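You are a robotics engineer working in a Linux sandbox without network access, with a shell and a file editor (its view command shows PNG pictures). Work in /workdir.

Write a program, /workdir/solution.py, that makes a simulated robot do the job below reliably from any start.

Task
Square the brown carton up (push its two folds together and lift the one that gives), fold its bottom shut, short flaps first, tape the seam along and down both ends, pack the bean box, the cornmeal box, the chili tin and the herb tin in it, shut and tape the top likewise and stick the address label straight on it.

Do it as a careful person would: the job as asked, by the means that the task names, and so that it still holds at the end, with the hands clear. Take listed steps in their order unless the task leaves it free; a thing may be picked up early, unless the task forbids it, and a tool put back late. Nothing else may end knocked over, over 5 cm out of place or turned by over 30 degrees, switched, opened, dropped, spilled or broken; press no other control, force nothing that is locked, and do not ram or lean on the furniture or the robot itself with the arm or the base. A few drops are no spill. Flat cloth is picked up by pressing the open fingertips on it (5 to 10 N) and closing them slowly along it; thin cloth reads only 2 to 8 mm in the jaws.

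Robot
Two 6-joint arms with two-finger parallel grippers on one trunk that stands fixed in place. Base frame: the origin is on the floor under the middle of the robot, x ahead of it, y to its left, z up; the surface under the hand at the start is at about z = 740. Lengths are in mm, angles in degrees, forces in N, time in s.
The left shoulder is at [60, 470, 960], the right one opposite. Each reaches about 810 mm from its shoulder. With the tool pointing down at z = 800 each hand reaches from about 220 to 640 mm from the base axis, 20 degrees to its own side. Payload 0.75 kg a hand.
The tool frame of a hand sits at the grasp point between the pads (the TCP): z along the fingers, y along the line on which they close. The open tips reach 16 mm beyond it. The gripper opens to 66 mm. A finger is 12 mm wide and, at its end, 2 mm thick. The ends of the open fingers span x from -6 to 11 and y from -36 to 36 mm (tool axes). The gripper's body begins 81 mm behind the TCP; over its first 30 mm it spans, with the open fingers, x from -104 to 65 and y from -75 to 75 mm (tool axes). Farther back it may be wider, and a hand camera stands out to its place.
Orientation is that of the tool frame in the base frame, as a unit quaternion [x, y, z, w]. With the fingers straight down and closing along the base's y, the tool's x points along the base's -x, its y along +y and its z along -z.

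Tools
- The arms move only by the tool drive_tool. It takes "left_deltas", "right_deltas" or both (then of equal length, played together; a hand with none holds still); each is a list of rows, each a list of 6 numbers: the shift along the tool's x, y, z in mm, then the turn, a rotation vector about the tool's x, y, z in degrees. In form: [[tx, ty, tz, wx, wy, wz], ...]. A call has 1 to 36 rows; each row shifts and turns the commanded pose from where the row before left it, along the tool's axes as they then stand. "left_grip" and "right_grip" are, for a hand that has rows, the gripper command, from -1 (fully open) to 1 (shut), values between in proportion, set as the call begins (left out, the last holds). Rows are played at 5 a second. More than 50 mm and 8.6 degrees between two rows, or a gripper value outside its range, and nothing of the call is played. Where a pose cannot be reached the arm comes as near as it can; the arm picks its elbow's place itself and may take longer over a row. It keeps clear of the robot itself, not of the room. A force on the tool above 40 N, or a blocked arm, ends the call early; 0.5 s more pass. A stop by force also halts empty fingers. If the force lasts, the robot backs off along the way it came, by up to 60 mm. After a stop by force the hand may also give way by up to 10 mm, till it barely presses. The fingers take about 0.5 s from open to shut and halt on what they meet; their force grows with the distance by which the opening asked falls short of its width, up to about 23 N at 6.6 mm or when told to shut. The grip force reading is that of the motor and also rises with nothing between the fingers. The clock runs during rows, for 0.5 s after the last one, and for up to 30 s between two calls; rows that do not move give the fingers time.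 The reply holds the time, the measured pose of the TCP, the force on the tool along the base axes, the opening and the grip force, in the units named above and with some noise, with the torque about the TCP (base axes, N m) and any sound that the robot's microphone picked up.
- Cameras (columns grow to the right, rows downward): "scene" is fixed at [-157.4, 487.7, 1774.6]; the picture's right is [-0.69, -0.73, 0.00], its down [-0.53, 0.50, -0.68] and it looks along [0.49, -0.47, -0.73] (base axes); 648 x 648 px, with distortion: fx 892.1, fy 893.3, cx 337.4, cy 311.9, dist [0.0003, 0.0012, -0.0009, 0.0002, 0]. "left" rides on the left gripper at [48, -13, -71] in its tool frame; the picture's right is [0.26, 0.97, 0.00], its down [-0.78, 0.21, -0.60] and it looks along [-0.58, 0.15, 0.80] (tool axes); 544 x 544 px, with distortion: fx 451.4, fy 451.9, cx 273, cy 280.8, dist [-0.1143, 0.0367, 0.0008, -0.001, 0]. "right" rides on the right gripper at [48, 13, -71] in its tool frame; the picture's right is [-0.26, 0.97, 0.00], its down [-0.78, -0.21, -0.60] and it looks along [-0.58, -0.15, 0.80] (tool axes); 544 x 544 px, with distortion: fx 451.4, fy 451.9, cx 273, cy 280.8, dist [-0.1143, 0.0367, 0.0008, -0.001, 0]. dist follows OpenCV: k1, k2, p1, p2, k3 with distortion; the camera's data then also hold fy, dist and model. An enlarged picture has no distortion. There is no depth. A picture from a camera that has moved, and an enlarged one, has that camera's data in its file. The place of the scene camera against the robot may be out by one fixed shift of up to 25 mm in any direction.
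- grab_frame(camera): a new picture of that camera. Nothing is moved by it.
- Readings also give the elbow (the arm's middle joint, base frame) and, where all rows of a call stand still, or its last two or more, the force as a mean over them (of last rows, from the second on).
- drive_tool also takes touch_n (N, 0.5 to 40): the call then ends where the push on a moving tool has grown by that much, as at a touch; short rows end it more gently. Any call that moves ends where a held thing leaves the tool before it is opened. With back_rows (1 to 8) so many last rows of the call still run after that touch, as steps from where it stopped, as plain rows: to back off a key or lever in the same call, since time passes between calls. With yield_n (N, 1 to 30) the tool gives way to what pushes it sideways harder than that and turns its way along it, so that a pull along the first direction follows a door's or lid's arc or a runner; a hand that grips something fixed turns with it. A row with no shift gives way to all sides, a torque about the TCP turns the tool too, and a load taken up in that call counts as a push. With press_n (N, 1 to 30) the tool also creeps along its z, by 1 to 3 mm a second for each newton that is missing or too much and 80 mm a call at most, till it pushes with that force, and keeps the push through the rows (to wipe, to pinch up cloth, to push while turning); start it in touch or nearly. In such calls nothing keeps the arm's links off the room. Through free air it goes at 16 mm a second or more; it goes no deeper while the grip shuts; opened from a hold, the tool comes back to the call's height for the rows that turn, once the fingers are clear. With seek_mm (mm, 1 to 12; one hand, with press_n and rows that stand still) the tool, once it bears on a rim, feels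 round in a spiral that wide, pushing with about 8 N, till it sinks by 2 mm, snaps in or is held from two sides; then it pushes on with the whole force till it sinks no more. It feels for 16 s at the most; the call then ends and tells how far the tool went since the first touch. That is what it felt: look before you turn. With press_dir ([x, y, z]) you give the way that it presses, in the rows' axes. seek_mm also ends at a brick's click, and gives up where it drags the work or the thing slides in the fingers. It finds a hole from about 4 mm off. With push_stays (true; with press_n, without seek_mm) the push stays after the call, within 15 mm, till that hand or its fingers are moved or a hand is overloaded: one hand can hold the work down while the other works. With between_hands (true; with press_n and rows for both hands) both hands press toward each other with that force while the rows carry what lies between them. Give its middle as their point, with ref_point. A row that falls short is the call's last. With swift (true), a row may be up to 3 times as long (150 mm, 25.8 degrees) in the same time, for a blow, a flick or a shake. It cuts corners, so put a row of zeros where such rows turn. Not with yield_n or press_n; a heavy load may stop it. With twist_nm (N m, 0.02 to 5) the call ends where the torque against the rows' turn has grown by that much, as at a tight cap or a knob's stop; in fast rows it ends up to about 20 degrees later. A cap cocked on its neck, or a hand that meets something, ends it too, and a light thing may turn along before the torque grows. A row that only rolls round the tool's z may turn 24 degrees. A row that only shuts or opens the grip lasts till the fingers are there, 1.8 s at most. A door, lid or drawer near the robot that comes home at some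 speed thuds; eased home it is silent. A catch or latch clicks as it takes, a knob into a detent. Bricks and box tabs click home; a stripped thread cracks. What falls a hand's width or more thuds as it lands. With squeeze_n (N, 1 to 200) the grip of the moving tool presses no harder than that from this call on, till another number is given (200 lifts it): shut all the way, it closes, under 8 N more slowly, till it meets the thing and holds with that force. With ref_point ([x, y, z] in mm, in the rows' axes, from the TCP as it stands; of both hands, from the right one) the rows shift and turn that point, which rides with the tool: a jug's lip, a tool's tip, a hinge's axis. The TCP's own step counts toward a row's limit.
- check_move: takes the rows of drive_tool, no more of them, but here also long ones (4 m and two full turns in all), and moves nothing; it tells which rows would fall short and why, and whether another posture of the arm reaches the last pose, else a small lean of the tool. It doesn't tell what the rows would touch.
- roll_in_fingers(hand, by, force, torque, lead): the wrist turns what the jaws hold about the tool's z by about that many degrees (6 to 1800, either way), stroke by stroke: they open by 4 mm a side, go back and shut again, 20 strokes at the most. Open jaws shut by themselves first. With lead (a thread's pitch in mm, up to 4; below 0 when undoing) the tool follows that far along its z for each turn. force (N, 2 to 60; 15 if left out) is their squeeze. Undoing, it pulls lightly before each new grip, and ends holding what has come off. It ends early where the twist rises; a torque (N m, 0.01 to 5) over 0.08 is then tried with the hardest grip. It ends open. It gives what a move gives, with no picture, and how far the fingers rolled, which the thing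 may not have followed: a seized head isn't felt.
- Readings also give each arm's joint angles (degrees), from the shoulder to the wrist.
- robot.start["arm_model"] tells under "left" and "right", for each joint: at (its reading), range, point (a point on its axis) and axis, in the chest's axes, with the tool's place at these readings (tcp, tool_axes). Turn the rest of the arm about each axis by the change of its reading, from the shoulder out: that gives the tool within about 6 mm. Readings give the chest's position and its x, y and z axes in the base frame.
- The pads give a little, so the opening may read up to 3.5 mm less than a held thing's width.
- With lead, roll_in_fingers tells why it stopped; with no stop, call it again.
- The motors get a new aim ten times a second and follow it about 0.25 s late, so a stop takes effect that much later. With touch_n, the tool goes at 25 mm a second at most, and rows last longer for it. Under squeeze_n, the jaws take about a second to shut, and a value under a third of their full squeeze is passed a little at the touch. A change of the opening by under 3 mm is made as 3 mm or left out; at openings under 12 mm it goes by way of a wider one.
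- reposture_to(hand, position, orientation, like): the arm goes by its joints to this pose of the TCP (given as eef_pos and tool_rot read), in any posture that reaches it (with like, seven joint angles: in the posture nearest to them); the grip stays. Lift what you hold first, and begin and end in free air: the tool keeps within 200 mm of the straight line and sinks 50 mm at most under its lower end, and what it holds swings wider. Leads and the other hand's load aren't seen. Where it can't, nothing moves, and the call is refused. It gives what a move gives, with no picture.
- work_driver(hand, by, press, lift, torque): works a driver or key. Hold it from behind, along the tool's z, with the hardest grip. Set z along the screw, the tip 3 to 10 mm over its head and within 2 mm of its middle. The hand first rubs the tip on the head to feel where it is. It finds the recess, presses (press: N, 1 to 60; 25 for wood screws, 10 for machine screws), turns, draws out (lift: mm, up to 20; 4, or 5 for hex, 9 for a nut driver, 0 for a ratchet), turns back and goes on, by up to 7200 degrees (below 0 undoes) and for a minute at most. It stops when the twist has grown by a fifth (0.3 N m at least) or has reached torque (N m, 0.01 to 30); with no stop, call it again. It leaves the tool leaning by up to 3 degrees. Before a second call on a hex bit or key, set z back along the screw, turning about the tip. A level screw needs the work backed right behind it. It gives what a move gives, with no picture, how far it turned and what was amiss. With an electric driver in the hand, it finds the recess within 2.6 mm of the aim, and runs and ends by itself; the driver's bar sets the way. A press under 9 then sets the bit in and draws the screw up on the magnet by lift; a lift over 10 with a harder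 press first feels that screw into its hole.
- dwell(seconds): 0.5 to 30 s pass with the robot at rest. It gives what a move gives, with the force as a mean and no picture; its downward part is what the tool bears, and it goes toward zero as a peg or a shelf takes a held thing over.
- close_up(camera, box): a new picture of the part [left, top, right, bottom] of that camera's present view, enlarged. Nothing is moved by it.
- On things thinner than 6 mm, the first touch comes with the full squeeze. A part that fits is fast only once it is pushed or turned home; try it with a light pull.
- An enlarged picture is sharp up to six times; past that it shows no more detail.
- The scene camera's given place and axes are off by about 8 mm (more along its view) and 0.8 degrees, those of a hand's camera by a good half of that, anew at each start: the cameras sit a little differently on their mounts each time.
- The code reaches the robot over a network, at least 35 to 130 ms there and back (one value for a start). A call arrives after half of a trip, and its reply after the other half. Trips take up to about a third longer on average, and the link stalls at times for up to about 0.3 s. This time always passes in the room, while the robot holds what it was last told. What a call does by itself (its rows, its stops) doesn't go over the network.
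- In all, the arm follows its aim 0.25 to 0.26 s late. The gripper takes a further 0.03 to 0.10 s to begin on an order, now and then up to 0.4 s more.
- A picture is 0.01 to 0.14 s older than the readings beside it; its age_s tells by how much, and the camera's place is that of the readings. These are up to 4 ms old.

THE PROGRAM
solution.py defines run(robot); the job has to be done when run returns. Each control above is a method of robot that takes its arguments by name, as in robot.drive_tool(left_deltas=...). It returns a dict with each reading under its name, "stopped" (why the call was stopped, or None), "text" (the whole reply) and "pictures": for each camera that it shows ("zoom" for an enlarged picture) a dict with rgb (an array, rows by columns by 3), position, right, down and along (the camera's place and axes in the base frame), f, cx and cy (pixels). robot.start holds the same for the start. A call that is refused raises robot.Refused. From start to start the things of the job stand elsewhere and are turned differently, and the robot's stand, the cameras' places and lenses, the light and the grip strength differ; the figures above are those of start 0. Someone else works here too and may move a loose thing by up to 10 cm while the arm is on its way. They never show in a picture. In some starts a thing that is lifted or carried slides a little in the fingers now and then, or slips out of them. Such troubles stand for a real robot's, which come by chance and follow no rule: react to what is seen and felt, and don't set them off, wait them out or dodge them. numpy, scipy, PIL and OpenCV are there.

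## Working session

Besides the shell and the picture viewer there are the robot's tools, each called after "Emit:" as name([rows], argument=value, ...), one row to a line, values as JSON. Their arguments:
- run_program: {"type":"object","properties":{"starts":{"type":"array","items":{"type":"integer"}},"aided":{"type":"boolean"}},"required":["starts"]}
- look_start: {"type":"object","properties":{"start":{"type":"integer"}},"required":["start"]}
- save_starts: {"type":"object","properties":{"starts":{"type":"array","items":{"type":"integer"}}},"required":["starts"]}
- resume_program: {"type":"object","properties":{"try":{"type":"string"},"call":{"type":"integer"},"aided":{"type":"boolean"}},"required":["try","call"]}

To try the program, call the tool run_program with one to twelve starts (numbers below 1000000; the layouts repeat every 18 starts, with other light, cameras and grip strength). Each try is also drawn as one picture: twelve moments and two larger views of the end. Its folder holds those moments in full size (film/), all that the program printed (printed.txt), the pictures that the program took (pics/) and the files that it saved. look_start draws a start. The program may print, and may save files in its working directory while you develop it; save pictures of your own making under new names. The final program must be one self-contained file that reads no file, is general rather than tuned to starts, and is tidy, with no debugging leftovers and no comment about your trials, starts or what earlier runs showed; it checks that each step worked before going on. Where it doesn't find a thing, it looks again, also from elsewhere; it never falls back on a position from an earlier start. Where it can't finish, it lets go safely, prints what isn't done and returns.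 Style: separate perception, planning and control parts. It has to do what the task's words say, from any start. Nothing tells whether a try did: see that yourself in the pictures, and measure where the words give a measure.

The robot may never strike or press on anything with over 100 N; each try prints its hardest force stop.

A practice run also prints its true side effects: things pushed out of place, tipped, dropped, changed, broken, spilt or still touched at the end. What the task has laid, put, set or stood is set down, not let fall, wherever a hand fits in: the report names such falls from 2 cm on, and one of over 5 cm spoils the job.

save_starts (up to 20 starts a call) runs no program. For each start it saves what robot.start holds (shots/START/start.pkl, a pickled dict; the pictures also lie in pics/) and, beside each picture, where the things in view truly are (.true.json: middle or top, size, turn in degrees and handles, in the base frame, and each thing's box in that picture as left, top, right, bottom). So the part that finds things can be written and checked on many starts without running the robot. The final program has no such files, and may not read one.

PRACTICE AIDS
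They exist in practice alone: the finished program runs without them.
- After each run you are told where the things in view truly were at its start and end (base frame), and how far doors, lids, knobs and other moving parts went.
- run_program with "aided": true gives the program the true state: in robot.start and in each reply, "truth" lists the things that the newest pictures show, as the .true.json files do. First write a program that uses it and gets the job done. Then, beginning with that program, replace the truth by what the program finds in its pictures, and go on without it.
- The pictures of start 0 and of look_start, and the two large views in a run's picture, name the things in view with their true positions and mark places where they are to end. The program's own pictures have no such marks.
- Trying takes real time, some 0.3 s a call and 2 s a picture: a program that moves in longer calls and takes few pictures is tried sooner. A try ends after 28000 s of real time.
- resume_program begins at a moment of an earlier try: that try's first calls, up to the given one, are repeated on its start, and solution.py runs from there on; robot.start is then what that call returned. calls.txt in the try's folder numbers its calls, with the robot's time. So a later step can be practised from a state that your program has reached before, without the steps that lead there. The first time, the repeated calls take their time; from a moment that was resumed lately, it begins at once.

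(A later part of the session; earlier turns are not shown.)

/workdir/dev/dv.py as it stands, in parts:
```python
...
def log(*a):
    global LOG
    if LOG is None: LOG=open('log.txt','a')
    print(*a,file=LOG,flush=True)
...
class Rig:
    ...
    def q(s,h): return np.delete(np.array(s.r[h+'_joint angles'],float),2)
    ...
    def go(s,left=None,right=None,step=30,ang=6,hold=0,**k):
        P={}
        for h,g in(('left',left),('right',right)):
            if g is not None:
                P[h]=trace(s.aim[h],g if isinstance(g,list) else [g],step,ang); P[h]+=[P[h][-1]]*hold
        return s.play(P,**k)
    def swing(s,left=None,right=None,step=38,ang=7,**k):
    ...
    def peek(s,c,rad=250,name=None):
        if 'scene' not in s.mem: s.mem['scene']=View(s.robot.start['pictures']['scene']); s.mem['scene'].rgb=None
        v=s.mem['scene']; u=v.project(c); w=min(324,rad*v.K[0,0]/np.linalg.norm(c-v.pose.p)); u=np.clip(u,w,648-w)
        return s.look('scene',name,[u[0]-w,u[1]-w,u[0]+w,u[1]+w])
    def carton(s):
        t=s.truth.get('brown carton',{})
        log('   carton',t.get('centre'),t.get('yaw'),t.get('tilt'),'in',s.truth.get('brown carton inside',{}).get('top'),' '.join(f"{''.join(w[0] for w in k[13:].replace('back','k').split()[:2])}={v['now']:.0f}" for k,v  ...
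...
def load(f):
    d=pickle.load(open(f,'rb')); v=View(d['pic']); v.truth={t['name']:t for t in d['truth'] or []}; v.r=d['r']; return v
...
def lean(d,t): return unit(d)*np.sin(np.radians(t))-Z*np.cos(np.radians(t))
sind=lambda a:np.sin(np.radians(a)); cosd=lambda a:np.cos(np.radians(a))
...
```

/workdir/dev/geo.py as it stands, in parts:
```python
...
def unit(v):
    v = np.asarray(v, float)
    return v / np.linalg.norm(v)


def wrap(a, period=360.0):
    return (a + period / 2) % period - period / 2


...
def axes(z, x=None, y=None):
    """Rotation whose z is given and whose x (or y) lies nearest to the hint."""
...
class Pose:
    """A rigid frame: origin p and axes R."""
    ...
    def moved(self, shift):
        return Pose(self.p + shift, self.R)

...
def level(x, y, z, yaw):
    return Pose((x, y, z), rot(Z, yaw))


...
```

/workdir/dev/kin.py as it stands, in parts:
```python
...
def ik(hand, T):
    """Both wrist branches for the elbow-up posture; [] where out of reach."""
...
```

```bash
cd /workdir; N=80 W=150 ./last 5 260
```

```text
/workdir/runs/035_start11
#71 r [ 346. -126. 1034.] e [ 2.8  0.5 -9.1] [-0.  1. -0.] F [4. 4. 1.] M [-0.01, 0.04, 0.06] op 39.5 q [ 50  17  70   0  91 135]
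   carton [417.0, -29.0, 866.0] -169.0 90 in None kb=-1 kt=0 kw=96 fb=0 ft=1 lb=0 lw=84 rb=22 rt=-0 rw=84
#73 r [ 346. -127. 1034.] e [ 2.7  0.  -9.1] [-0.  0. -0.] F [4. 4. 1.] M [-0.01, 0.04, 0.05] op 0.0 q [ 50  17  71   0  91 135]
#74 r [ 277. -131.  984.] e [ 1.4 -0.7 -3.6] [ 0.  0. -0.] F [0. 0. 1.] M [-0.05, 0.04, 0.04] op 0.0 q [ 65   3 102 -18  64 157]
#75 r [ 330. -124.  945.] e [ 0.9  1.6 -3.9] [ 0.  0. -0.] F [-0.  0.  2.] M [-0.05, 0.05, -0.05] op 0.0 q [ 59  11 100 -18  57 153]
TOP 70
   carton [434.0, -26.0, 866.0] -169.0 90 in None kb=-1 kt=0 kw=96 fb=0 ft=1 lb=0 lw=84 rb=23 rt=-0 rw=84
#77 r [ 296. -130.  974.] e [ 1.5 -1.4 -6.7] [-0.  0. -0.] F [3. 4. 0.] M [0.01, 0.02, 0.01] op 0.0 q [ 63   5 101 -18  63 155]
REL
   carton [434.0, -26.0, 866.0] -169.0 90 in None kb=-1 kt=0 kw=96 fb=0 ft=1 lb=0 lw=84 rb=22 rt=-0 rw=84
#79 r [ 335. -124.  927.] e [ 1.3  0.6 -3.5] [ 0.  0. -0.] F [-3. -4.  1.] M [0.03, -0.06, -0.08] op 0.0 q [ 57  13  99 -14  57 149]
TOP 90
   carton [444.0, -25.0, 866.0] -168.0 90 in None kb=-1 kt=0 kw=95 fb=0 ft=1 lb=0 lw=85 rb=22 rt=-0 rw=85
#81 r [ 301. -129.  971.] e [ 1.8 -0.7 -7.4] [-1.  1. -0.] F [2. 4. 0.] M [0.04, 0.07, 0.03] op 0.0 q [ 62   6 101 -18  63 154]
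REL
   carton [445.0, -26.0, 866.0] -168.0 90 in None kb=-1 kt=0 kw=96 fb=0 ft=1 lb=0 lw=85 rb=22 rt=-0 rw=84
#83 r [ 334. -123.  912.] e [ 0.8  2.  -4.7] [ 0.  0. -0.] F [-2. -3.  0.] M [-0.02, -0.01, -0.06] op 0.0 q [ 56  16  98 -11  57 146]
TOP 105
   carton [445.0, -26.0, 866.0] -168.0 90 in None kb=-1 kt=0 kw=96 fb=0 ft=1 lb=0 lw=84 rb=22 rt=-0 rw=84
#85 r [ 314. -127.  964.] e [ 2.   0.  -7.6] [-0.  1. -0.] F [ 2.  2. -1.] M [0.03, 0.03, 0.03] op 0.0 q [ 61   8 100 -18  61 153]
REL
   carton [447.0, -26.0, 866.0] -168.0 90 in None kb=-1 kt=0 kw=96 fb=0 ft=1 lb=0 lw=84 rb=22 rt=-0 rw=84
#87 r [ 330. -125.  900.] e [ 1.1  0.9 -2.7] [ 0.  0. -0.] F [-1. -2.  2.] M [0.02, -0.07, -0.06] op 0.0 q [ 55  17  98  -8  57 144]
TOP 120
   carton [447.0, -26.0, 866.0] -168.0 90 in None kb=-1 kt=0 kw=96 fb=0 ft=1 lb=0 lw=84 rb=23 rt=-0 rw=84
#89 r [ 324. -128.  952.] e [ 2.4 -1.4 -9.1] [-0.  1. -0.] F [ 1.  2. -1.] M [0.04, 0.03, 0.07] op 0.0 q [ 59  10 100 -18  60 152]
REL
   carton [447.0, -26.0, 866.0] -168.0 90 in None kb=-1 kt=0 kw=96 fb=0 ft=1 lb=0 lw=84 rb=22 rt=-0 rw=84
#91 r [ 328. -124.  899.] e [6.6 1.8 7.3] [ 1. -1. -0.] F [ 0.  1. 15.] M [-0.2, -0.32, -0.02] op 0.0 q [ 54  17  98  -6  57 143]
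TOP 135
   carton [443.0, -26.0, 870.0] -168.0 90 in None kb=-1 kt=0 kw=96 fb=0 ft=1 lb=0 lw=84 rb=29 rt=-0 rw=84
#93 r [ 330. -127.  941.] e [ 1.  -1.8 -7.9] [-1.  1. -0.] F [ 3.  4. -0.] M [0.03, 0.02, 0.02] op 0.0 q [ 59  11 100 -18  58 152]
REL
   carton [447.0, -26.0, 866.0] -168.0 90 in None kb=-1 kt=1 kw=96 fb=0 ft=1 lb=0 lw=84 rb=22 rt=-0 rw=84
#95 r [ 320. -122.  897.] e [ 9.3  5.4 14.9] [ 2. -2. -0.] F [-1. -2. 22.] M [-0.25, -0.5, 0.04] op 0.0 q [ 54  17  98  -3  58 141]
TOP 150
   carton [438.0, -25.0, 873.0] -168.0 90 in None kb=-1 kt=-0 kw=96 fb=0 ft=2 lb=0 lw=84 rb=36 rt=-0 rw=84
#97 r [ 335. -127.  927.] e [ 1.8 -1.7 -7.9] [-0.  1. -0.] F [ 3.  4. -0.] M [-0.02, 0.04, 0.01] op 0.0 q [ 57  13  99 -15  57 149]
REL
   carton [447.0, -25.0, 866.0] -167.0 90 in None kb=-1 kt=1 kw=96 fb=0 ft=1 lb=0 lw=84 rb=22 rt=-0 rw=84
```

View /workdir/pics/a.jpg

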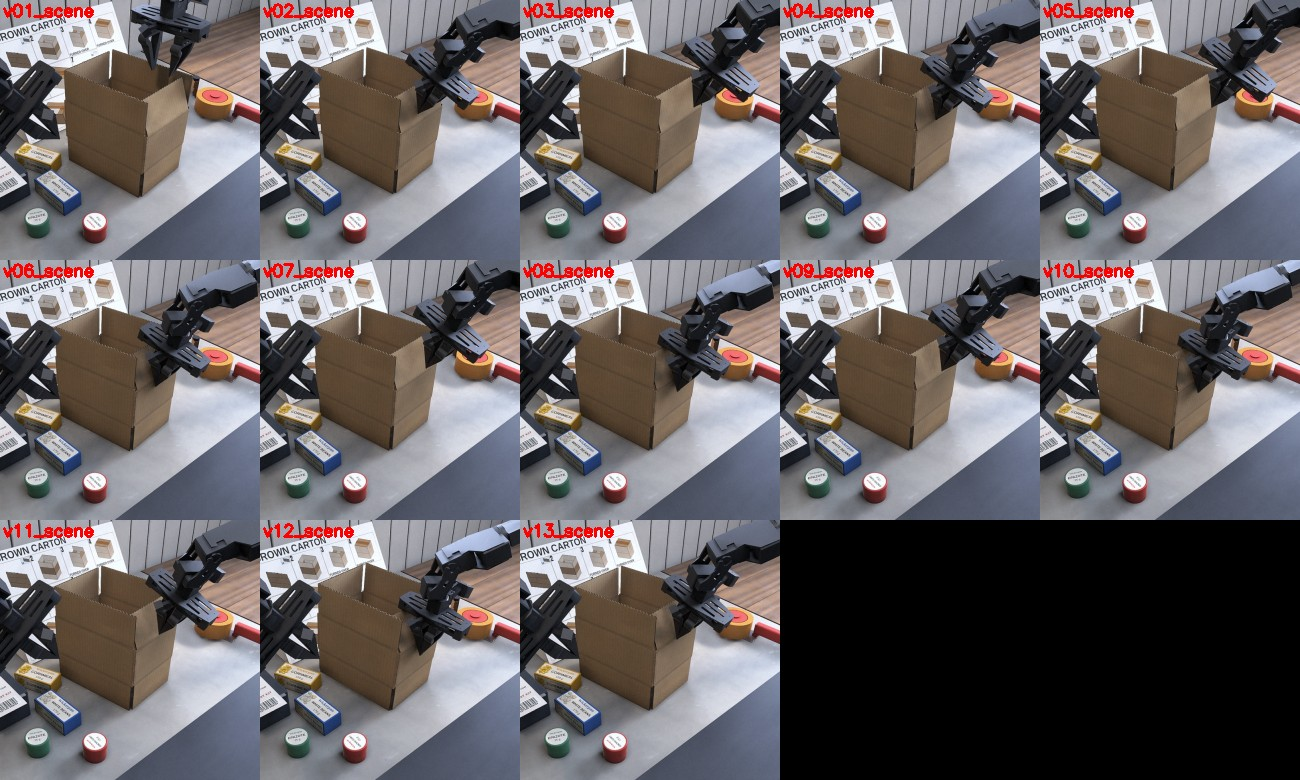

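```bash
cd /workdir
cat >> dev/dv.py <<'E'
def back(p,f,t,u=0,side=1):
    """closed hand pointing toward horizontal f with lean t; the point u up the lower finger's back lies at p. side: +1 camera to the right of f"""
    f=unit(f); z=lean(f,t); R=axes(z,x=side*np.cross(f,Z)); dn=-f*cosd(t)-Z*sind(t)
    return Pose(np.array(p,float)-R@vec(2.5,0,16-u)-dn*(.293*u+(2 if u else 0)),R)
E
cat > dev/exp.py <<'E'
from dv import *
def run(robot):
    g=Rig(robot,('032_start11',55)); c=vec(390,-110,880)
    def ang():
        g.peek(c,300); g.carton()
    d=-rot(Z,3)@X; hinge=vec(500,-94,913)
    g.go(left=g.aim['left'].moved(vec(0,100,100)),right=g.aim['right'].moved(vec(0,0,50)),grip={'right':1})
    def at(a,dz=0):
        e=Z*cosd(a)+d*sind(a); n=Z*sind(a)-d*cosd(a)
        if a<=66: return back(hinge+76*e+2*n+Z*dz,-d,50,25,-1)
        return back(hinge+51*e+3*n+Z*dz,-d,np.interp(a,[66,90,120],[50,30,0]),0,-1)
    g.swing(right=at(0,30)); ang()
    g.go(right=at(0,0),step=8,hold=1); ang()
    last=0
    for top in (15,30,50,66,90):
        g.go(right=[at(a,np.interp(a,[0,30,60],[-8,-6,-2])) for a in np.linspace(last,top,5)],hold=1); log('TOP',top); ang(); last=top
    for top in (90,110,125,140,155):
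        if top>90: g.go(right=[at(a,-2) for a in np.linspace(90,top,5)],hold=1); log('TOP',top); ang()
        g.go(right=[at(a) for a in np.linspace(top,90,5)]+[at(90,50)],hold=3); log('REL'); ang()
E
./py -c "
from dv import *
for s in(1,-1):
  for t in(50,30,0): print(ik('right',back((500,-94,990),X,t,25,s))[0])"
```

```text
[ 51.6  27.8  77.2 -50.3  51.3 -13.9]
[ 47.   34.1  58.8 -23.3  67.5 -37.7]Traceback (most recent call last):
  File "<string>", line 4, in <module>
    for t in(50,30,0): print(ik('right',back((500,-94,990),X,t,25,s))[0])
                             ~~~~~~~~~~~~~~~~~~~~~~~~~~~~~~~~~~~~~~~~^^^
IndexError: list index out of range
```

Emit:
resume_program(try="032_start11", call=55, aided=true)

```text
start 11: the program crashed; ended at 99 s after 9 calls; force stops 0; side effects: parcel left bottom is still touched; picture: runs/036_start11/film.png
truly, at the start (base frame, mm): brown carton middle [372.0, -107.0, 742.0], turned -90.0 degrees; bean box middle [430.0, 91.0, 760.0], turned -176.0 degrees; brown carton inside top [327.0, -107.0, 818.0], turned -90.0 degrees; cornmeal box middle [554.0, 62.0, 760.0], turned -156.0 degrees; chili tin middle [297.0, 93.0, 760.0], turned 0.0 degrees; herb tin middle [383.0, 175.0, 760.0], turned -113.0 degrees; address label middle [502.0, 193.0, 815.0], turned -90.0 degrees; label feeder middle [528.0, 193.0, 777.0], turned -90.0 degrees; brown carton left bottom flap middle [287.0, -72.0, 748.0], turned to 0.0 degrees (shut 90.0, open 0.0); brown carton left wall middle [372.0, -72.0, 748.0], turned to 2.0 degrees (shut 90.0, open 0.0); brown carton front bottom flap middle [283.0, -107.0, 742.0], turned to 0.0 degrees (shut 90.0, open 0.0); brown carton back wall middle [372.0, -257.0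, 751.0], turned to 178.0 degrees (shut 90.0, open 0.0); brown carton back bottom flap middle [283.0, -257.0, 751.0], turned to 0.0 degrees (shut 90.0, open 0.0); brown carton left top flap middle [457.0, -72.0, 748.0], turned to 0.0 degrees (shut 90.0, open 0.0); brown carton front top flap middle [461.0, -107.0, 742.0], turned to 0.0 degrees (shut 90.0, open 0.0); wooden tray middle [347.0, 440.0, 752.0], turned -90.0 degrees
truly, at the end (base frame, mm): brown carton middle [385.0, -35.0, 866.0], turned -172.0 degrees; bean box middle [430.0, 91.0, 760.0], turned -176.0 degrees; cornmeal box middle [554.0, 62.0, 760.0], turned -156.0 degrees; chili tin middle [297.0, 93.0, 760.0], turned 0.0 degrees; herb tin middle [383.0, 175.0, 760.0], turned -113.0 degrees; address label middle [502.0, 193.0, 815.0], turned -90.0 degrees; brown carton left bottom flap middle [484.0, -96.0, 947.0], turned to 26.2 degrees (shut 90.0, open 0.0); brown carton front bottom flap middle [385.0, -35.0, 955.0], turned to 0.3 degrees (shut 90.0, open 0.0); brown carton left wall middle [501.0, -95.0, 866.0], turned to 84.8 degrees (shut 90.0, open 0.0); brown carton back bottom flap middle [394.0, -188.0, 955.0], turned to 0.0 degrees (shut 90.0, open 0.0); brown carton back wall middle [394.0, -188.0, 866.0], turned to 95.2 degrees (shut 90.0, open 0.0); brown carton left top flap middle [501.0, -95.0, 782.0], turned to -0.0 degrees (shut 90.0, open 0.0); brown carton right bottom flap middle [278.0, -128.0, 951.0], turned to -1.3 degrees (shut 90.0, open 0.0); brown carton front top flap middle [385.0, -35.0, 778.0], turned to 0.8 degrees (shut 90.0, open 0.0); brown carton right wall middle [279.0, -128.0, 866.0], turned to 84.8 degrees (shut 90.0, open 0.0); brown carton back top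 flap middle [394.0, -188.0, 778.0], turned to 0.4 degrees (shut 90.0, open 0.0)
truly, parts that move: brown carton left bottom flap turns from 90 (shut) to 0 (open) degrees: 0 at the start, -0.6 to 26.2 on the way, 26.2 at the end; brown carton left wall turns from 90 (shut) to 0 (open) degrees: 2 at the start, 2 to 84.8 on the way, 84.8 at the end; brown carton front bottom flap turns from 90 (shut) to 0 (open) degrees: 0 at the start, 0 to 0.5 on the way, 0.3 at the end; brown carton back wall turns from 90 (shut) to 0 (open) degrees: 178 at the start, 95.2 to 178 on the way, 95.2 at the end; brown carton back bottom flap turns from 90 (shut) to 0 (open) degrees: 0 at the start, 0 to 0 on the way, 0 at the end; brown carton left top flap turns from 90 (shut) to 0 (open) degrees: 0 at the start, 0 to 0 on the way, -0 at the end; brown carton front top flap turns from 90 (shut) to 0 (open) degrees: 0 at the start, 0 to 1.8 on the way, 0.8 at the end; brown carton right bottom flap turns from 90 (shut) to 0 (open) degrees: -1.3 at the start, -1.3 to -1.3 on the way, -1.3 at the end
Traceback (most recent call last):
  File "solution.py", line 5, in run
    exp.run(robot)
    ~~~~~~~^^^^^^^
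  File "/workdir/dev/exp.py", line 16, in run
    g.go(right=[at(a,np.interp(a,[0,30,60],[-8,-6,-2])) for a in np.linspace(last,top,5)],hold=1); log('TOP',top); ang(); last=top
    ~~~~^^^^^^^^^^^^^^^^^^^^^^^^^^^^^^^^^^^^^^^^^^^^^^^^^^^^^^^^^^^^^^^^^^^^^^^^^^^^^^^^^^^^^^^^^
  File "/workdir/dev/dv.py", line 94, in go
    return s.play(P,**k)
           ~~~~~~^^^^^^^
  File "/workdir/dev/dv.py", line 61, in play
    log('UNREACHABLE',h,i,n,g.p,q,ik(h,g)); raise RuntimeError('unreachable')
                                            ^^^^^^^^^^^^^^^^^^^^^^^^^^^^^^^^^
RuntimeError: unreachable
```

```bash
cd /workdir; N=80 W=150 ./last 6 260
```

```text
/workdir/runs/036_start11
#56 l [352. 138. 989.] e [-0.9 -0.8 -3.9] [ 1.  0. -0.] F [ 4. -3.  0.] M [-0.05, 0.0, 0.07] op 0.0 q [ 36   4 105  34  53  19]
#56 r [ 280. -174. 1075.] e [ 0.5 -1.5 -4.5] [-0.  1.  0.] F [ 0.  0. -3.] M [0.04, -0.04, 0.03] op 0.0 q [ 35 -16 115  41  58 110]
#57 r [ 516.  -96. 1013.] e [ 0.8 -0.4 -7.6] [ 0.  1. -0.] F [-3. -4. -0.] M [-0.03, 0.03, 0.01] op 0.0 q [ 50  25  76 -45  50 158]
   carton [385.0, -34.0, 866.0] -172.0 90 in [396.0, -109.0, 911.0] kb=0 kt=-1 kw=95 fb=0 ft=2 lb=0 lw=85 rb=-1 rt=-0 rw=85
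#59 r [519. -96. 989.] e [ 3.7  0.  -1.5] [ 0. -0. -0.] F [0. 1. 6.] M [-0.02, 0.11, -0.01] op 0.0 q [ 50  26  79 -50  47 164]
   carton [385.0, -33.0, 867.0] -172.0 90 in [396.0, -109.0, 911.0] kb=0 kt=-1 kw=95 fb=0 ft=2 lb=-1 lt=-0 lw=85 rb=-1 rt=-0 rw=85
#61 r [501. -98. 988.] e [ 5.6 -1.6  6.2] [ 1. -1. -1.] F [4. 4. 7.] M [0.09, 0.14, 0.01] op 0.0 q [ 51  24  84 -52  46 169]
TOP 15
   carton [385.0, -35.0, 866.0] -172.0 90 in [396.0, -110.0, 911.0] kb=0 kt=0 kw=95 fb=0 ft=1 lb=13 lt=-0 lw=85 rb=-1 rt=-0 rw=85
#63 r [ 484. -100.  982.] e [ 6.8 -2.1  6.5] [ 1. -1. -1.] F [3. 3. 7.] M [0.1, 0.15, 0.03] op 0.0 q [ 53  22  87 -54  46 172]
TOP 30
   carton [385.0, -35.0, 866.0] -172.0 90 in [397.0, -111.0, 911.0] kb=0 kt=0 kw=95 fb=0 ft=1 lb=26 lt=-0 lw=85 rb=-1 rt=-0 rw=85
UNREACHABLE right 2 6 [465.7 -98.3 969.2] [ 54.7  22.2  90.2 -55.5  46.8 173.9] [array([ 55.2,  21.8,  91.4, -56.2,  46.8, 175.3]), array([ 55.2,  21.
           ~~~~~~^^^^^^^
  File "/workdir/dev/dv.py", line 61, in play
    log('UNREACHABLE',h,i,n,g.p,q,ik(h,g)); raise RuntimeError('unreachable')
                                            ^^^^^^^^^^^^^^^^^^^^^^^^^^^^^^^^^
RuntimeError: unreachable
```

View /workdir/pics/a.jpg

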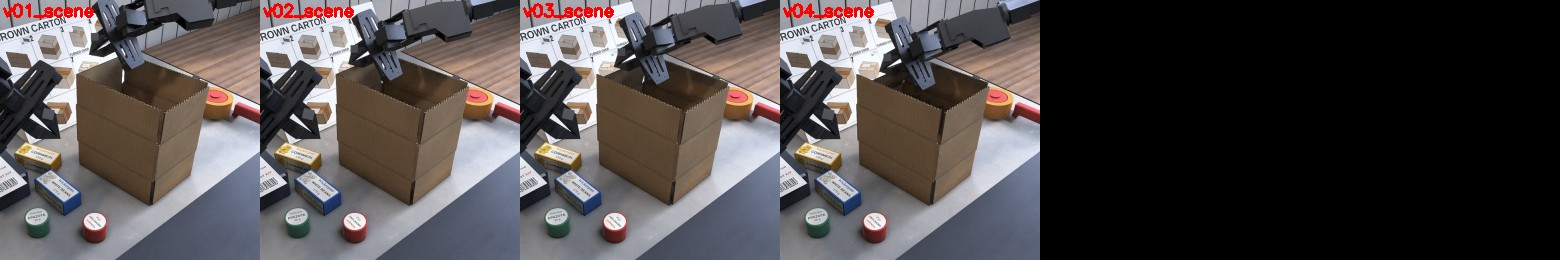

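```bash
cd /workdir; sed -i 's/50,25,-1)/50,25,1)/; s/\[50,30,0\]),0,-1)/[50,30,5]),0,1)/' dev/exp.py
```

```text
(no output)
```

Emit:
resume_program(try="032_start11", call=55, aided=true)

```text
start 11: the program ran to its end; ended at 133 s after 33 calls; force stops 0; side effects: none; picture: runs/037_start11/film.png
truly, at the start (base frame, mm): brown carton middle [372.0, -107.0, 742.0], turned -90.0 degrees; bean box middle [430.0, 91.0, 760.0], turned -176.0 degrees; brown carton inside top [327.0, -107.0, 818.0], turned -90.0 degrees; cornmeal box middle [554.0, 62.0, 760.0], turned -156.0 degrees; chili tin middle [297.0, 93.0, 760.0], turned 0.0 degrees; herb tin middle [383.0, 175.0, 760.0], turned -113.0 degrees; address label middle [502.0, 193.0, 815.0], turned -90.0 degrees; label feeder middle [528.0, 193.0, 777.0], turned -90.0 degrees; brown carton left bottom flap middle [287.0, -72.0, 748.0], turned to 0.0 degrees (shut 90.0, open 0.0); brown carton left wall middle [372.0, -72.0, 748.0], turned to 2.0 degrees (shut 90.0, open 0.0); brown carton front bottom flap middle [283.0, -107.0, 742.0], turned to 0.0 degrees (shut 90.0, open 0.0); brown carton back wall middle [372.0, -257.0, 751.0], turned to 178.0 degrees (shut 90.0, open 0.0); brown carton back bottom flap middle [283.0, -257.0, 751.0], turned to 0.0 degrees (shut 90.0, open 0.0); brown carton left top flap middle [457.0, -72.0, 748.0], turned to 0.0 degrees (shut 90.0, open 0.0); brown carton front top flap middle [461.0, -107.0, 742.0], turned to 0.0 degrees (shut 90.0, open 0.0); wooden tray middle [347.0, 440.0, 752.0], turned -90.0 degrees
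truly, at the end (base frame, mm): brown carton middle [401.0, -30.0, 866.0], turned -172.0 degrees; bean box middle [430.0, 91.0, 760.0], turned -176.0 degrees; brown carton inside top [411.0, -106.0, 911.0], turned -172.0 degrees; cornmeal box middle [554.0, 62.0, 760.0], turned -156.0 degrees; chili tin middle [297.0, 93.0, 760.0], turned 0.0 degrees; herb tin middle [383.0, 175.0, 760.0], turned -113.0 degrees; address label middle [502.0, 193.0, 815.0], turned -90.0 degrees; brown carton left bottom flap middle [482.0, -94.0, 920.0], turned to 79.2 degrees (shut 90.0, open 0.0); brown carton front bottom flap middle [400.0, -30.0, 955.0], turned to -0.2 degrees (shut 90.0, open 0.0); brown carton back bottom flap middle [416.0, -183.0, 955.0], turned to 0.0 degrees (shut 90.0, open 0.0); brown carton left wall middle [519.0, -90.0, 866.0], turned to 87.4 degrees (shut 90.0, open 0.0); brown carton back wall middle [416.0, -183.0, 866.0], turned to 92.6 degrees (shut 90.0, open 0.0); brown carton right bottom flap middle [297.0, -122.0, 951.0], turned to -1.3 degrees (shut 90.0, open 0.0); brown carton right wall middle [298.0, -122.0, 866.0], turned to 87.4 degrees (shut 90.0, open 0.0); brown carton left top flap middle [519.0, -90.0, 782.0], turned to -0.0 degrees (shut 90.0, open 0.0); brown carton front top flap middle [401.0, -30.0, 778.0], turned to 0.8 degrees (shut 90.0, open 0.0)
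truly, parts that move: brown carton left bottom flap turns from 90 (shut) to 0 (open) degrees: 0 at the start, -0.5 to 140 on the way, 79.2 at the end; brown carton left wall turns from 90 (shut) to 0 (open) degrees: 2 at the start, 2 to 87.7 on the way, 87.4 at the end; brown carton front bottom flap turns from 90 (shut) to 0 (open) degrees: 0 at the start, -3.1 to 0.5 on the way, -0.2 at the end; brown carton back wall turns from 90 (shut) to 0 (open) degrees: 178 at the start, 92.3 to 178 on the way, 92.6 at the end; brown carton back bottom flap turns from 90 (shut) to 0 (open) degrees: 0 at the start, 0 to 0 on the way, 0 at the end; brown carton left top flap turns from 90 (shut) to 0 (open) degrees: 0 at the start, 0 to 0 on the way, -0 at the end; brown carton front top flap turns from 90 (shut) to 0 (open) degrees: 0 at the start, 0 to 3.1 on the way, 0.8 at the end; brown carton right bottom flap turns from 90 (shut) to 0 (open) degrees: -1.3 at the start, -1.3 to -1.3 on the way, -1.3 at the end
```

```bash
cd /workdir; N=80 W=150 ./last 6 260
```

```text
/workdir/runs/037_start11
#56 l [352. 138. 989.] e [-0.9 -0.8 -3.9] [ 1.  0. -0.] F [ 4. -3.  0.] M [-0.05, 0.0, 0.07] op 0.0 q [ 36   4 105  34  53  19]
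#56 r [ 280. -174. 1075.] e [ 0.5 -1.5 -4.5] [-0.  1.  0.] F [ 0.  0. -3.] M [0.04, -0.04, 0.03] op 0.0 q [ 35 -16 115  41  58 110]
#57 r [ 516.  -92. 1013.] e [ 1.6 -1.7 -7.4] [ 0.  1. -1.] F [-3. -4. -0.] M [0.04, 0.03, -0.06] op 0.0 q [ 50  26  75 -45  51 -20]
   carton [385.0, -34.0, 866.0] -172.0 90 in [396.0, -109.0, 911.0] kb=0 kw=95 fb=0 ft=2 lb=0 lw=85 rb=-1 rt=-0 rw=85
#59 r [518. -91. 989.] e [ 3.2 -0.6 -1.5] [ 0.  0. -0.] F [-0. -0.  5.] M [-0.05, 0.08, 0.01] op 0.0 q [ 50  27  78 -49  48 -16]
   carton [385.0, -34.0, 866.0] -171.0 90 in [397.0, -109.0, 911.0] kb=0 kt=-1 kw=95 fb=0 ft=2 lb=-0 lt=-0 lw=85 rb=-1 rt=-0 rw=85
#61 r [501. -94. 988.] e [ 5.8 -2.   6.2] [ 1. -1. -0.] F [4. 4. 7.] M [0.04, 0.11, -0.06] op 0.0 q [ 52  25  83 -52  47 -11]
TOP 15
   carton [385.0, -35.0, 866.0] -171.0 90 in [397.0, -110.0, 911.0] kb=0 kt=0 kw=95 fb=0 ft=1 lb=12 lt=-0 lw=85 rb=-1 rt=-0 rw=85
#63 r [483. -95. 982.] e [ 6.9 -2.6  6.6] [ 1. -1. -1.] F [3. 3. 7.] M [0.06, 0.15, 0.03] op 0.0 q [ 53  23  87 -54  47  -7]
TOP 30
   carton [385.0, -35.0, 866.0] -171.0 90 in [397.0, -111.0, 911.0] kb=0 kt=0 kw=95 fb=0 ft=1 lb=26 lt=-0 lw=85 rb=-1 rt=-0 rw=85
#65 r [460. -94. 964.] e [ 4.2 -0.7  2.8] [ 0. -0. -0.] F [1. 2. 6.] M [-0.01, 0.1, -0.06] op 0.0 q [ 56  22  91 -57  47  -2]
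TOP 50
   carton [385.0, -32.0, 866.0] -171.0 90 in [396.0, -108.0, 911.0] kb=0 kt=-0 kw=95 fb=-2 ft=3 lb=48 lt=-0 lw=85 rb=-1 rt=-0 rw=85
#67 r [450. -96. 950.] e [ 5.9 -1.4  4.5] [ 1. -1. -1.] F [ 0. -1.  6.] M [0.08, 0.1, 0.1] op 0.0 q [ 57  22  94 -60  46   2]
TOP 66
   carton [385.0, -32.0, 866.0] -171.0 90 in [396.0, -108.0, 911.0] kb=0 kt=-0 kw=94 fb=-3 ft=3 lb=62 lt=-0 lw=86 rb=-1 rt=-0 rw=86
#69 r [445. -94. 929.] e [4.  0.6 0.8] [ 1.  0. -1.] F [-2. -4.  4.] M [0.04, -0.09, 0.01] op 0.0 q [ 52  26  83 -28  52 -26]
TOP 90
   carton [382.0, -30.0, 866.0] -172.0 90 in [392.0, -106.0, 911.0] kb=0 kt=-0 kw=93 fb=-2 ft=2 lb=88 lt=-0 lw=87 rb=-1 rt=-0 rw=87
#71 r [443. -96. 968.] e [  2.1  -1.1 -11.9] [-0.  1. -1.] F [-0.  0. -2.] M [0.02, -0.05, -0.02] op 0.0 q [ 52  24  78 -25  60 -30]
REL
   carton [371.0, -34.0, 866.0] -172.0 90 in [382.0, -110.0, 911.0] kb=0 kt=-0 kw=92 fb=-2 ft=1 lb=46 lt=-0 lw=88 rb=-1 rt=-0 rw=88
#73 r [450. -93. 914.] e [2.9 1.4 1.6] [ 1. -0. -0.] F [-2. -2.  5.] M [0.02, -0.04, -0.02] op 0.0 q [ 47  33  70  -9  66 -42]
TOP 110
   carton [371.0, -33.0, 866.0] -172.0 90 in [382.0, -109.0, 911.0] kb=0 kt=0 kw=92 fb=-2 ft=2 lb=115 lt=-0 lw=88 rb=-1 rt=-0 rw=88
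#75 r [442. -95. 968.] e [  1.4  -0.6 -11.9] [-1.  1. -1.] F [-0.  0. -2.] M [0.02, -0.07, -0.02] op 0.0 q [ 52  24  78 -25  60 -30]
REL
   carton [370.0, -35.0, 866.0] -172.0 90 in [380.0, -111.0, 911.0] kb=0 kt=0 kw=92 fb=-2 ft=1 lb=60 lt=-0 lw=88 rb=-1 rt=-0 rw=88
#77 r [455. -91. 900.] e [0.2 3.  0.3] [ 1.  0. -0.] F [-5. -5.  3.] M [-0.01, -0.08, -0.01] op 0.0 q [ 44  40  60  -2  76 -47]
TOP 125
   carton [370.0, -34.0, 866.0] -172.0 90 in [381.0, -110.0, 911.0] kb=0 kt=1 kw=93 fb=-2 ft=1 lb=136 lt=-0 lw=87 rb=-1 rt=-0 rw=87
#79 r [441. -96. 968.] e [  0.   -1.3 -12.2] [-0.  1. -0.] F [-0. -0. -2.] M [0.02, -0.04, -0.01] op 0.0 q [ 52  23  79 -25  60 -30]
REL
   carton [377.0, -33.0, 866.0] -172.0 90 in [387.0, -109.0, 911.0] kb=0 kt=1 kw=93 fb=-2 ft=1 lb=72 lt=-0 lw=87 rb=-1 rt=-0 rw=87
#81 r [464. -90. 887.] e [ 0.6  3.5 -2.4] [ 1.  1. -0.] F [-5. -3.  2.] M [-0.12, 0.04, -0.05] op 0.0 q [ 44  42  57  -2  76 -48]
TOP 140
   carton [388.0, -31.0, 866.0] -173.0 90 in [397.0, -107.0, 911.0] kb=0 kt=1 kw=93 fb=-2 ft=1 lb=140 lt=-0 lw=87 rb=-1 rt=-0 rw=87
#83 r [441. -95. 968.] e [ -0.2  -0.8 -11.7] [-0.  1. -0.] F [ 0. -0. -2.] M [0.07, -0.05, -0.02] op 0.0 q [ 52  23  79 -25  60 -30]
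REL
   carton [394.0, -30.0, 866.0] -174.0 90 in [397.0, -107.0, 911.0] kb=0 kt=1 kw=93 fb=-1 ft=1 lb=77 lt=-0 lw=87 rb=-1 rt=-0 rw=87
#85 r [474. -86. 885.] e [0.1 6.6 3. ] [ 1.  0. -0.] F [-7. -6.  6.] M [0.33, -0.04, 0.04] op 0.0 q [ 43  44  54  -2  76 -48]
TOP 155
   carton [399.0, -29.0, 867.0] -172.0 90 in [397.0, -107.0, 911.0] kb=0 kt=1 kw=93 fb=-1 ft=2 lb=140 lt=-0 lw=87 rb=-1 rt=-0 rw=87
#87 r [441. -95. 969.] e [  0.4  -0.6 -10.9] [-0.  1. -0.] F [-0. -0. -2.] M [0.01, -0.06, 0.01] op 0.0 q [ 52  23  78 -25  60 -30]
REL
   carton [401.0, -30.0, 866.0] -172.0 90 in [397.0, -107.0, 911.0] kb=0 kt=1 kw=93 fb=-0 ft=1 lb=79 lt=-0 lw=87 rb=-1 rt=-0 rw=87
```

View /workdir/pics/a.jpg

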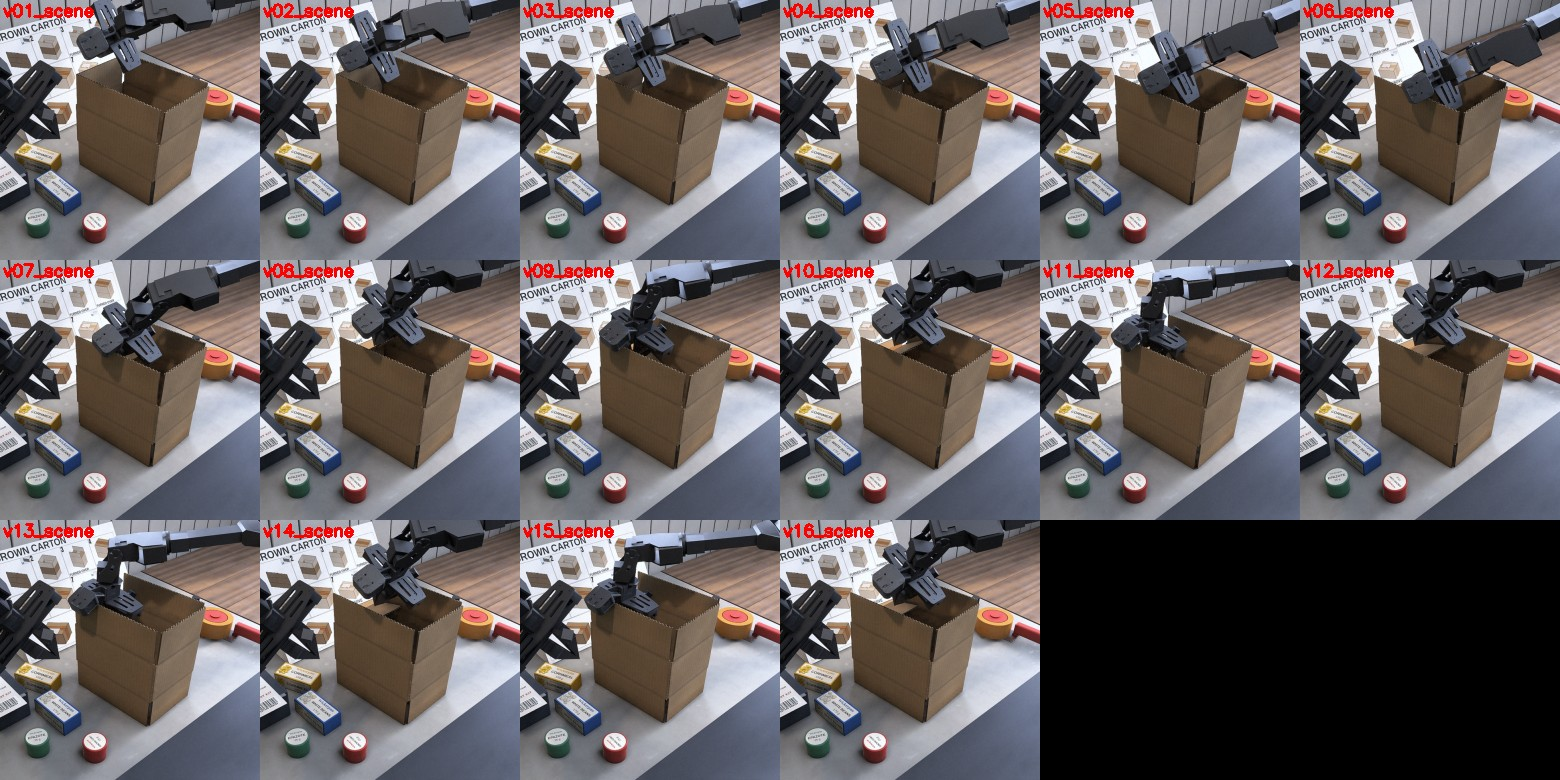

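```bash
cd /workdir
cp dev/exp.py runs/037_start11/exp.py
cat > solution.py <<'E'
import sys, shutil
sys.path.insert(0,'/workdir/dev')
def run(robot):
    shutil.copy('/workdir/dev/exp.py','exp_used.txt')
    import exp
    exp.run(robot)
E
./py -c "
from dv import *
H=pickle.load(open('runs/009_start11/hist.pkl','rb'))
for k in H:
  a=pickle.loads(H[k]); print(k,a[0]['right'].p,a[0]['right'].R[:,2].round(2)*10,a[0]['right'].R[:,0].round(2)*10,list(a[4]))
m=pickle.loads(H[13])[4]['H']; print(m.p,m.R*10)
for t in(50,45,40):
 for az in (180,165):
  for x,z in((298,990),(365,945)):
   print(t,az,[q.round() for q in ik('right',back((x,-122,z),rot(Z,az)@X,t,25,1))[:1]+ik('right',back((x,-122,z),rot(Z,az)@X,t,25,-1))[:1]])
"; cut -c1-200 runs/009_start11/log.txt | head -30
```

```text
1 [ 326.1 -134.5 1010.6] [ -0.1  -0.2 -10. ] [-10.   -0.1   0.1] ['scene']
2 [ 351.4 -518.7  860. ] [ 1.4  0.1 -9.9] [-9.9 -0.5 -1.4] ['scene']
3 [ 351.4 -518.7  790. ] [ 1.4  0.1 -9.9] [-9.9 -0.5 -1.4] ['scene']
4 [ 351.4 -518.7  760. ] [ 1.4  0.1 -9.9] [-9.9 -0.5 -1.4] ['scene']
5 [ 351.4 -518.7  760. ] [ 1.4  0.1 -9.9] [-9.9 -0.5 -1.4] ['scene']
6 [ 351.4 -518.7  940. ] [ 1.4  0.1 -9.9] [-9.9 -0.5 -1.4] ['scene']
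7 [ 351.4 -518.7  940. ] [ 1.4  0.1 -9.9] [-9.9 -0.5 -1.4] ['scene']
8 [ 351.4 -518.7  940. ] [ 1.4  0.1 -9.9] [-9.9 -0.5 -1.4] ['scene']
9 [ 351.4 -518.7  940. ] [ 1.4  0.1 -9.9] [-9.9 -0.5 -1.4] ['scene']
10 [ 417.1 -277.4 1017.7] [ 1.3  9.4 -3. ] [-2.7  3.3  9.1] ['scene', 'H']
11 [ 417.1 -277.4 1017.7] [ 1.3  9.4 -3. ] [-2.7  3.3  9.1] ['scene', 'H']
12 [ 417.1 -277.4 1017.7] [ 1.3  9.4 -3. ] [-2.7  3.3  9.1] ['scene', 'H']
13 [ 417.1 -277.4 1017.7] [ 1.3  9.4 -3. ] [-2.7  3.3  9.1] ['scene', 'H']
[-187.7   33.3  -12.6] [[-9.4  0.4  3.3]
 [ 0.5 10.   0.2]
 [-3.3  0.4 -9.4]]
50 180 [array([ 42.,  34.,  67.,  35., 116., 137.]), array([ 43.,  35.,  65.,  35., 116., -42.])]
50 180 [array([ 38.,  49.,  48.,  33., 122., 136.]), array([ 38.,  50.,  46.,  34., 122., -43.])]
50 165 [array([ 40.,  28.,  77.,  40., 105., 145.]), array([ 40.,  29.,  75.,  41., 106., -34.])]
50 165 [array([ 35.,  42.,  61.,  39., 109., 142.]), array([ 35.,  43.,  59.,  39., 110., -37.])]
45 180 [array([ 43.,  32.,  68.,  32., 113., 137.]), array([ 44.,  32.,  67.,  32., 113., -42.])]
45 180 [array([ 39.,  46.,  52.,  30., 117., 134.]), array([ 39.,  47.,  50.,  30., 118., -45.])]
45 165 [array([ 41.,  26.,  77.,  37., 103., 145.]), array([ 41.,  27.,  76.,  37., 103., -34.])]
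45 165 [array([ 36.,  40.,  63.,  35., 106., 142.]), array([ 36.,  41.,  61.,  35., 107., -37.])]
40 180 [array([ 44.,  29.,  70.,  28., 109., 137.]), array([ 45.,  30.,  69.,  29., 109., -43.])]
40 180 [array([ 39.,  43.,  56.,  26., 113., 133.]), array([ 40.,  44.,  54.,  27., 113., -46.])]
40 165 [array([ 42.,  24.,  78.,  33., 100., 146.]), array([ 42.,  25.,  77.,  33., 100., -33.])]
40 165 [array([ 37.,  37.,  65.,  31., 103., 142.]), array([ 38.,  38.,  64.,  32., 103., -37.])]
#4 r [ 350. -514.  760.] e [-1.7  5.1  0.1] [ 1.  0. -0.] F [-1. -1.  7.] M [0.19, 0.08, 0.06] op 65.8 q [-10  16 139  10  17 -23]
#5 r [ 349. -514.  758.] e [-2.5  4.8 -1.8] [ 1.  0. -0.] F [ 0. -0.  4.] M [-0.07, -0.01, -0.06] op 20.3 q [-10  16 139  10  17 -23]
#6 r [ 346. -515.  932.] e [-5.9  3.8 -7.8] [1. 1. 0.] F [ 0.  0. -7.] M [-0.12, 0.23, 0.03] op 19.9 q [-11 -11 128   3  57 -16]
   gun [391.0, -493.0, 935.0] 6.0 12 [[302.0, -520.0, 955.0]] [307.0, 125.0, 58.0]
#8 r [ 346. -515.  933.] e [-5.1  3.6 -6.7] [1. 1. 0.] F [ 0.  0. -6.] M [-0.11, 0.28, 0.03] op 19.9 q [-11 -11 128   3  57 -16]
   gun [392.0, -493.0, 936.0] 6.0 12 [[302.0, -520.0, 956.0]] [307.0, 125.0, 58.0]
[-187.7   33.3  -12.6] [ 32.7   2.  -94.5] [ 4.4 99.8  3.7]
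#10 l [399. -73. 897.] e [ 1.6 -0.3 -2.8] [ 1. -0.  0.] F [-5.  4.  2.] M [0.06, -0.06, 0.05] op 66.1 q [40 64 52 95 77  5]
#10 r [ 415. -278. 1013.] e [-1.7 -0.6 -4.3] [0. 1. 0.] F [-3. -0. -3.] M [-0.02, 0.14, 0.02] op 19.9 q [  0   5 120  80  73  38]
   gun [442.0, -287.0, 972.0] -5.0 88 [[396.0, -285.0, 1055.0]] [307.0, 125.0, 58.0]
[ 449.1 -290.   980.2] [ 400.1 -290.  1062.4]
```

```bash
cd /workdir; cat > dev/steps.py <<'E'
from dv import *
def frame(g):
    """carton frame from truth: origin at the rim's middle, x along the seam (near +x)"""
    t=g.truth; P=[np.array(t['brown carton left wall']['centre']),np.array(t['brown carton right wall']['centre'])]
    c=(P[0]+P[1])/2; y=wrap(np.degrees(np.arctan2(*(P[0]-P[1])[1::-1])),180)
    return level(c[0],c[1],c[2]+50.5,y)
def short_at(C,end,a,dz=0,t0=46,side=1):
    d=-end*C.R[:,0]; hinge=C@vec(end*110.5,0,-3.5)
    e=Z*cosd(a)+d*sind(a); n=Z*sind(a)-d*cosd(a)
    if a<=62: return back(hinge+76*e+2*n+Z*dz,-d,t0,25,side*end)
    return back(hinge+51*e+3*n+Z*dz,-d,np.interp(a,[62,90,120],[t0,30,5]),0,side*end)
def long_at(C,sd,a,dz=0,x=0,side=1):
    d=-sd*C.R[:,1]; hinge=C@vec(x,sd*76.5,0)
    e=Z*cosd(a)+d*sind(a); n=Z*sind(a)-d*cosd(a)
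    return back(hinge+76*e+2*n+Z*dz,d,np.interp(a,[0,40,80],[85,65,55]),np.interp(a,[0,50,80],[25,25,15]),side)
E
cat > dev/exp.py <<'E'
from steps import *
def run(robot):
    g=Rig(robot,('037_start11',88)); c=vec(390,-110,880)
    def ang():
        g.peek(c,300); g.carton()
    ang(); C=frame(g); log(C.p,C.yaw)
    at=lambda a,dz=0: short_at(C,-1,a,dz)
    g.go(right=g.aim['right'].moved(Z*70)); g.swing(right=at(0,30))
    g.go(right=[at(0,0)]+[at(a,np.interp(a,[0,30,60],[-8,-6,-2])) for a in np.linspace(0,138,24)],step=10,hold=12); ang()
    g.go(right=[at(125),at(110),at(110,130)]); ang(); C=frame(g)
    for h,sd,side in(('right',-1,-1),('left',1,1)):
        at=lambda a,dz=0: long_at(C,sd,a,dz,0,side)
        g.swing(**{h:at(0,45)}); ang()
        g.go(**{h:at(0,0)},step=10)
        for a0,a1 in((0,15),(15,45),(45,85)):
            g.go(**{h:[at(a,np.interp(a,[0,30,60],[-10,-8,-4])) for a in np.linspace(a0,a1,6)]},hold=1); ang()
        g.go(**{h:[at(70),at(55),at(40),at(40,40),at(40,80).moved(Y*sd*120)]}); ang(); C=frame(g)
E
./py -c "
from steps import *
C=level(408,-106,917,8)
for s in(1,-1):
  print(ik('right',short_at(C,-1,0,0,46,s))[0],[ik(h,long_at(C,sd,a,0,0,s))[0].round() for h,sd in(('right',-1),('left',1)) for a in(0,85)])"
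```

```text
[ 45.2  35.4  62.5  29.6 118.2 -47.1] [array([ 14.,  22., 109.,  90.,  82., 139.]), array([ 29.,  23., 101.,  68.,  56., 160.]), array([ 45.,  29.,  97., 123.,  46., -47.]), array([52., 42., 67., 53., 31., 23.])]
[ 44.8  34.7  63.7  29.2 117.9 132.1] [array([ 14.,  23., 108.,  90.,  82., -40.]), array([ 29.,  24., 100.,  67.,  56., -20.]), array([ 45.,  28.,  98., 124.,  46., 132.]), array([  52.,   41.,   68.,   53.,   31., -157.])]
```

Emit:
resume_program(try="037_start11", call=88, aided=true)

```text
start 11: the program crashed; ended at 138 s after 3 calls; force stops 0; side effects: none; picture: runs/038_start11/film.png
truly, at the start (base frame, mm): brown carton middle [372.0, -107.0, 742.0], turned -90.0 degrees; bean box middle [430.0, 91.0, 760.0], turned -176.0 degrees; brown carton inside top [327.0, -107.0, 818.0], turned -90.0 degrees; cornmeal box middle [554.0, 62.0, 760.0], turned -156.0 degrees; chili tin middle [297.0, 93.0, 760.0], turned 0.0 degrees; herb tin middle [383.0, 175.0, 760.0], turned -113.0 degrees; address label middle [502.0, 193.0, 815.0], turned -90.0 degrees; label feeder middle [528.0, 193.0, 777.0], turned -90.0 degrees; brown carton left bottom flap middle [287.0, -72.0, 748.0], turned to 0.0 degrees (shut 90.0, open 0.0); brown carton left wall middle [372.0, -72.0, 748.0], turned to 2.0 degrees (shut 90.0, open 0.0); brown carton front bottom flap middle [283.0, -107.0, 742.0], turned to 0.0 degrees (shut 90.0, open 0.0); brown carton back wall middle [372.0, -257.0, 751.0], turned to 178.0 degrees (shut 90.0, open 0.0); brown carton back bottom flap middle [283.0, -257.0, 751.0], turned to 0.0 degrees (shut 90.0, open 0.0); brown carton left top flap middle [457.0, -72.0, 748.0], turned to 0.0 degrees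 (shut 90.0, open 0.0); brown carton front top flap middle [461.0, -107.0, 742.0], turned to 0.0 degrees (shut 90.0, open 0.0); wooden tray middle [347.0, 440.0, 752.0], turned -90.0 degrees
truly, at the end (base frame, mm): brown carton middle [393.0, -30.0, 866.0], turned -171.0 degrees; bean box middle [430.0, 91.0, 760.0], turned -176.0 degrees; cornmeal box middle [554.0, 62.0, 760.0], turned -156.0 degrees; chili tin middle [297.0, 93.0, 760.0], turned 0.0 degrees; herb tin middle [383.0, 175.0, 760.0], turned -113.0 degrees; address label middle [502.0, 193.0, 815.0], turned -90.0 degrees; brown carton right bottom flap middle [290.0, -123.0, 951.0], turned to -1.5 degrees (shut 90.0, open 0.0); brown carton right wall middle [291.0, -123.0, 866.0], turned to 87.4 degrees (shut 90.0, open 0.0); brown carton back bottom flap middle [410.0, -183.0, 955.0], turned to 0.0 degrees (shut 90.0, open 0.0); brown carton front bottom flap middle [393.0, -30.0, 955.0], turned to -0.2 degrees (shut 90.0, open 0.0); brown carton back wall middle [410.0, -183.0, 866.0], turned to 92.6 degrees (shut 90.0, open 0.0); brown carton left bottom flap middle [475.0, -94.0, 920.0], turned to 79.2 degrees (shut 90.0, open 0.0); brown carton right top flap middle [291.0, -123.0, 782.0], turned to -0.0 degrees (shut 90.0, open 0.0); brown carton back top flap middle [409.0, -182.0, 778.0], turned to 1.2 degrees (shut 90.0, open 0.0); brown carton front top flap middle [393.0, -30.0, 778.0], turned to 0.8 degrees (shut 90.0, open 0.0); label feeder middle [528.0, 193.0, 777.0], turned -90.0 degrees
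truly, parts that move: brown carton left bottom flap turns from 90 (shut) to 0 (open) degrees: 0 at the start, -0.5 to 140 on the way, 79.2 at the end; brown carton left wall turns from 90 (shut) to 0 (open) degrees: 2 at the start, 2 to 87.7 on the way, 87.4 at the end; brown carton front bottom flap turns from 90 (shut) to 0 (open) degrees: 0 at the start, -3.1 to 0.5 on the way, -0.2 at the end; brown carton back wall turns from 90 (shut) to 0 (open) degrees: 178 at the start, 92.3 to 178 on the way, 92.6 at the end; brown carton back bottom flap turns from 90 (shut) to 0 (open) degrees: 0 at the start, 0 to 0 on the way, 0 at the end; brown carton left top flap turns from 90 (shut) to 0 (open) degrees: 0 at the start, 0 to 0 on the way, 0 at the end; brown carton front top flap turns from 90 (shut) to 0 (open) degrees: 0 at the start, 0 to 3.1 on the way, 0.8 at the end; brown carton right bottom flap turns from 90 (shut) to 0 (open) degrees: -1.3 at the start, -1.5 to -1.3 on the way, -1.5 at the end
Traceback (most recent call last):
  File "solution.py", line 6, in run
    exp.run(robot)
    ~~~~~~~^^^^^^^
  File "/workdir/dev/exp.py", line 9, in run
    g.go(right=[at(0,0)]+[at(a,np.interp(a,[0,30,60],[-8,-6,-2])) for a in np.linspace(0,138,24)],step=10,hold=12); ang()
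    ~~~~^^^^^^^^^^^^^^^^^^^^^^^^^^^^^^^^^^^^^^^^^^^^^^^^^^^^^^^^^^^^^^^^^^^^^^^^^^^^^^^^^^^^^^^^^^^^^^^^^^^^^^^^^^
  File "/workdir/dev/dv.py", line 94, in go
    return s.play(P,**k)
           ~~~~~~^^^^^^^
  File "/workdir/dev/dv.py", line 61, in play
    log('UNREACHABLE',h,i,n,g.p,q,ik(h,g)); raise RuntimeError('unreachable')
                                            ^^^^^^^^^^^^^^^^^^^^^^^^^^^^^^^^^
RuntimeError: unreachable
```

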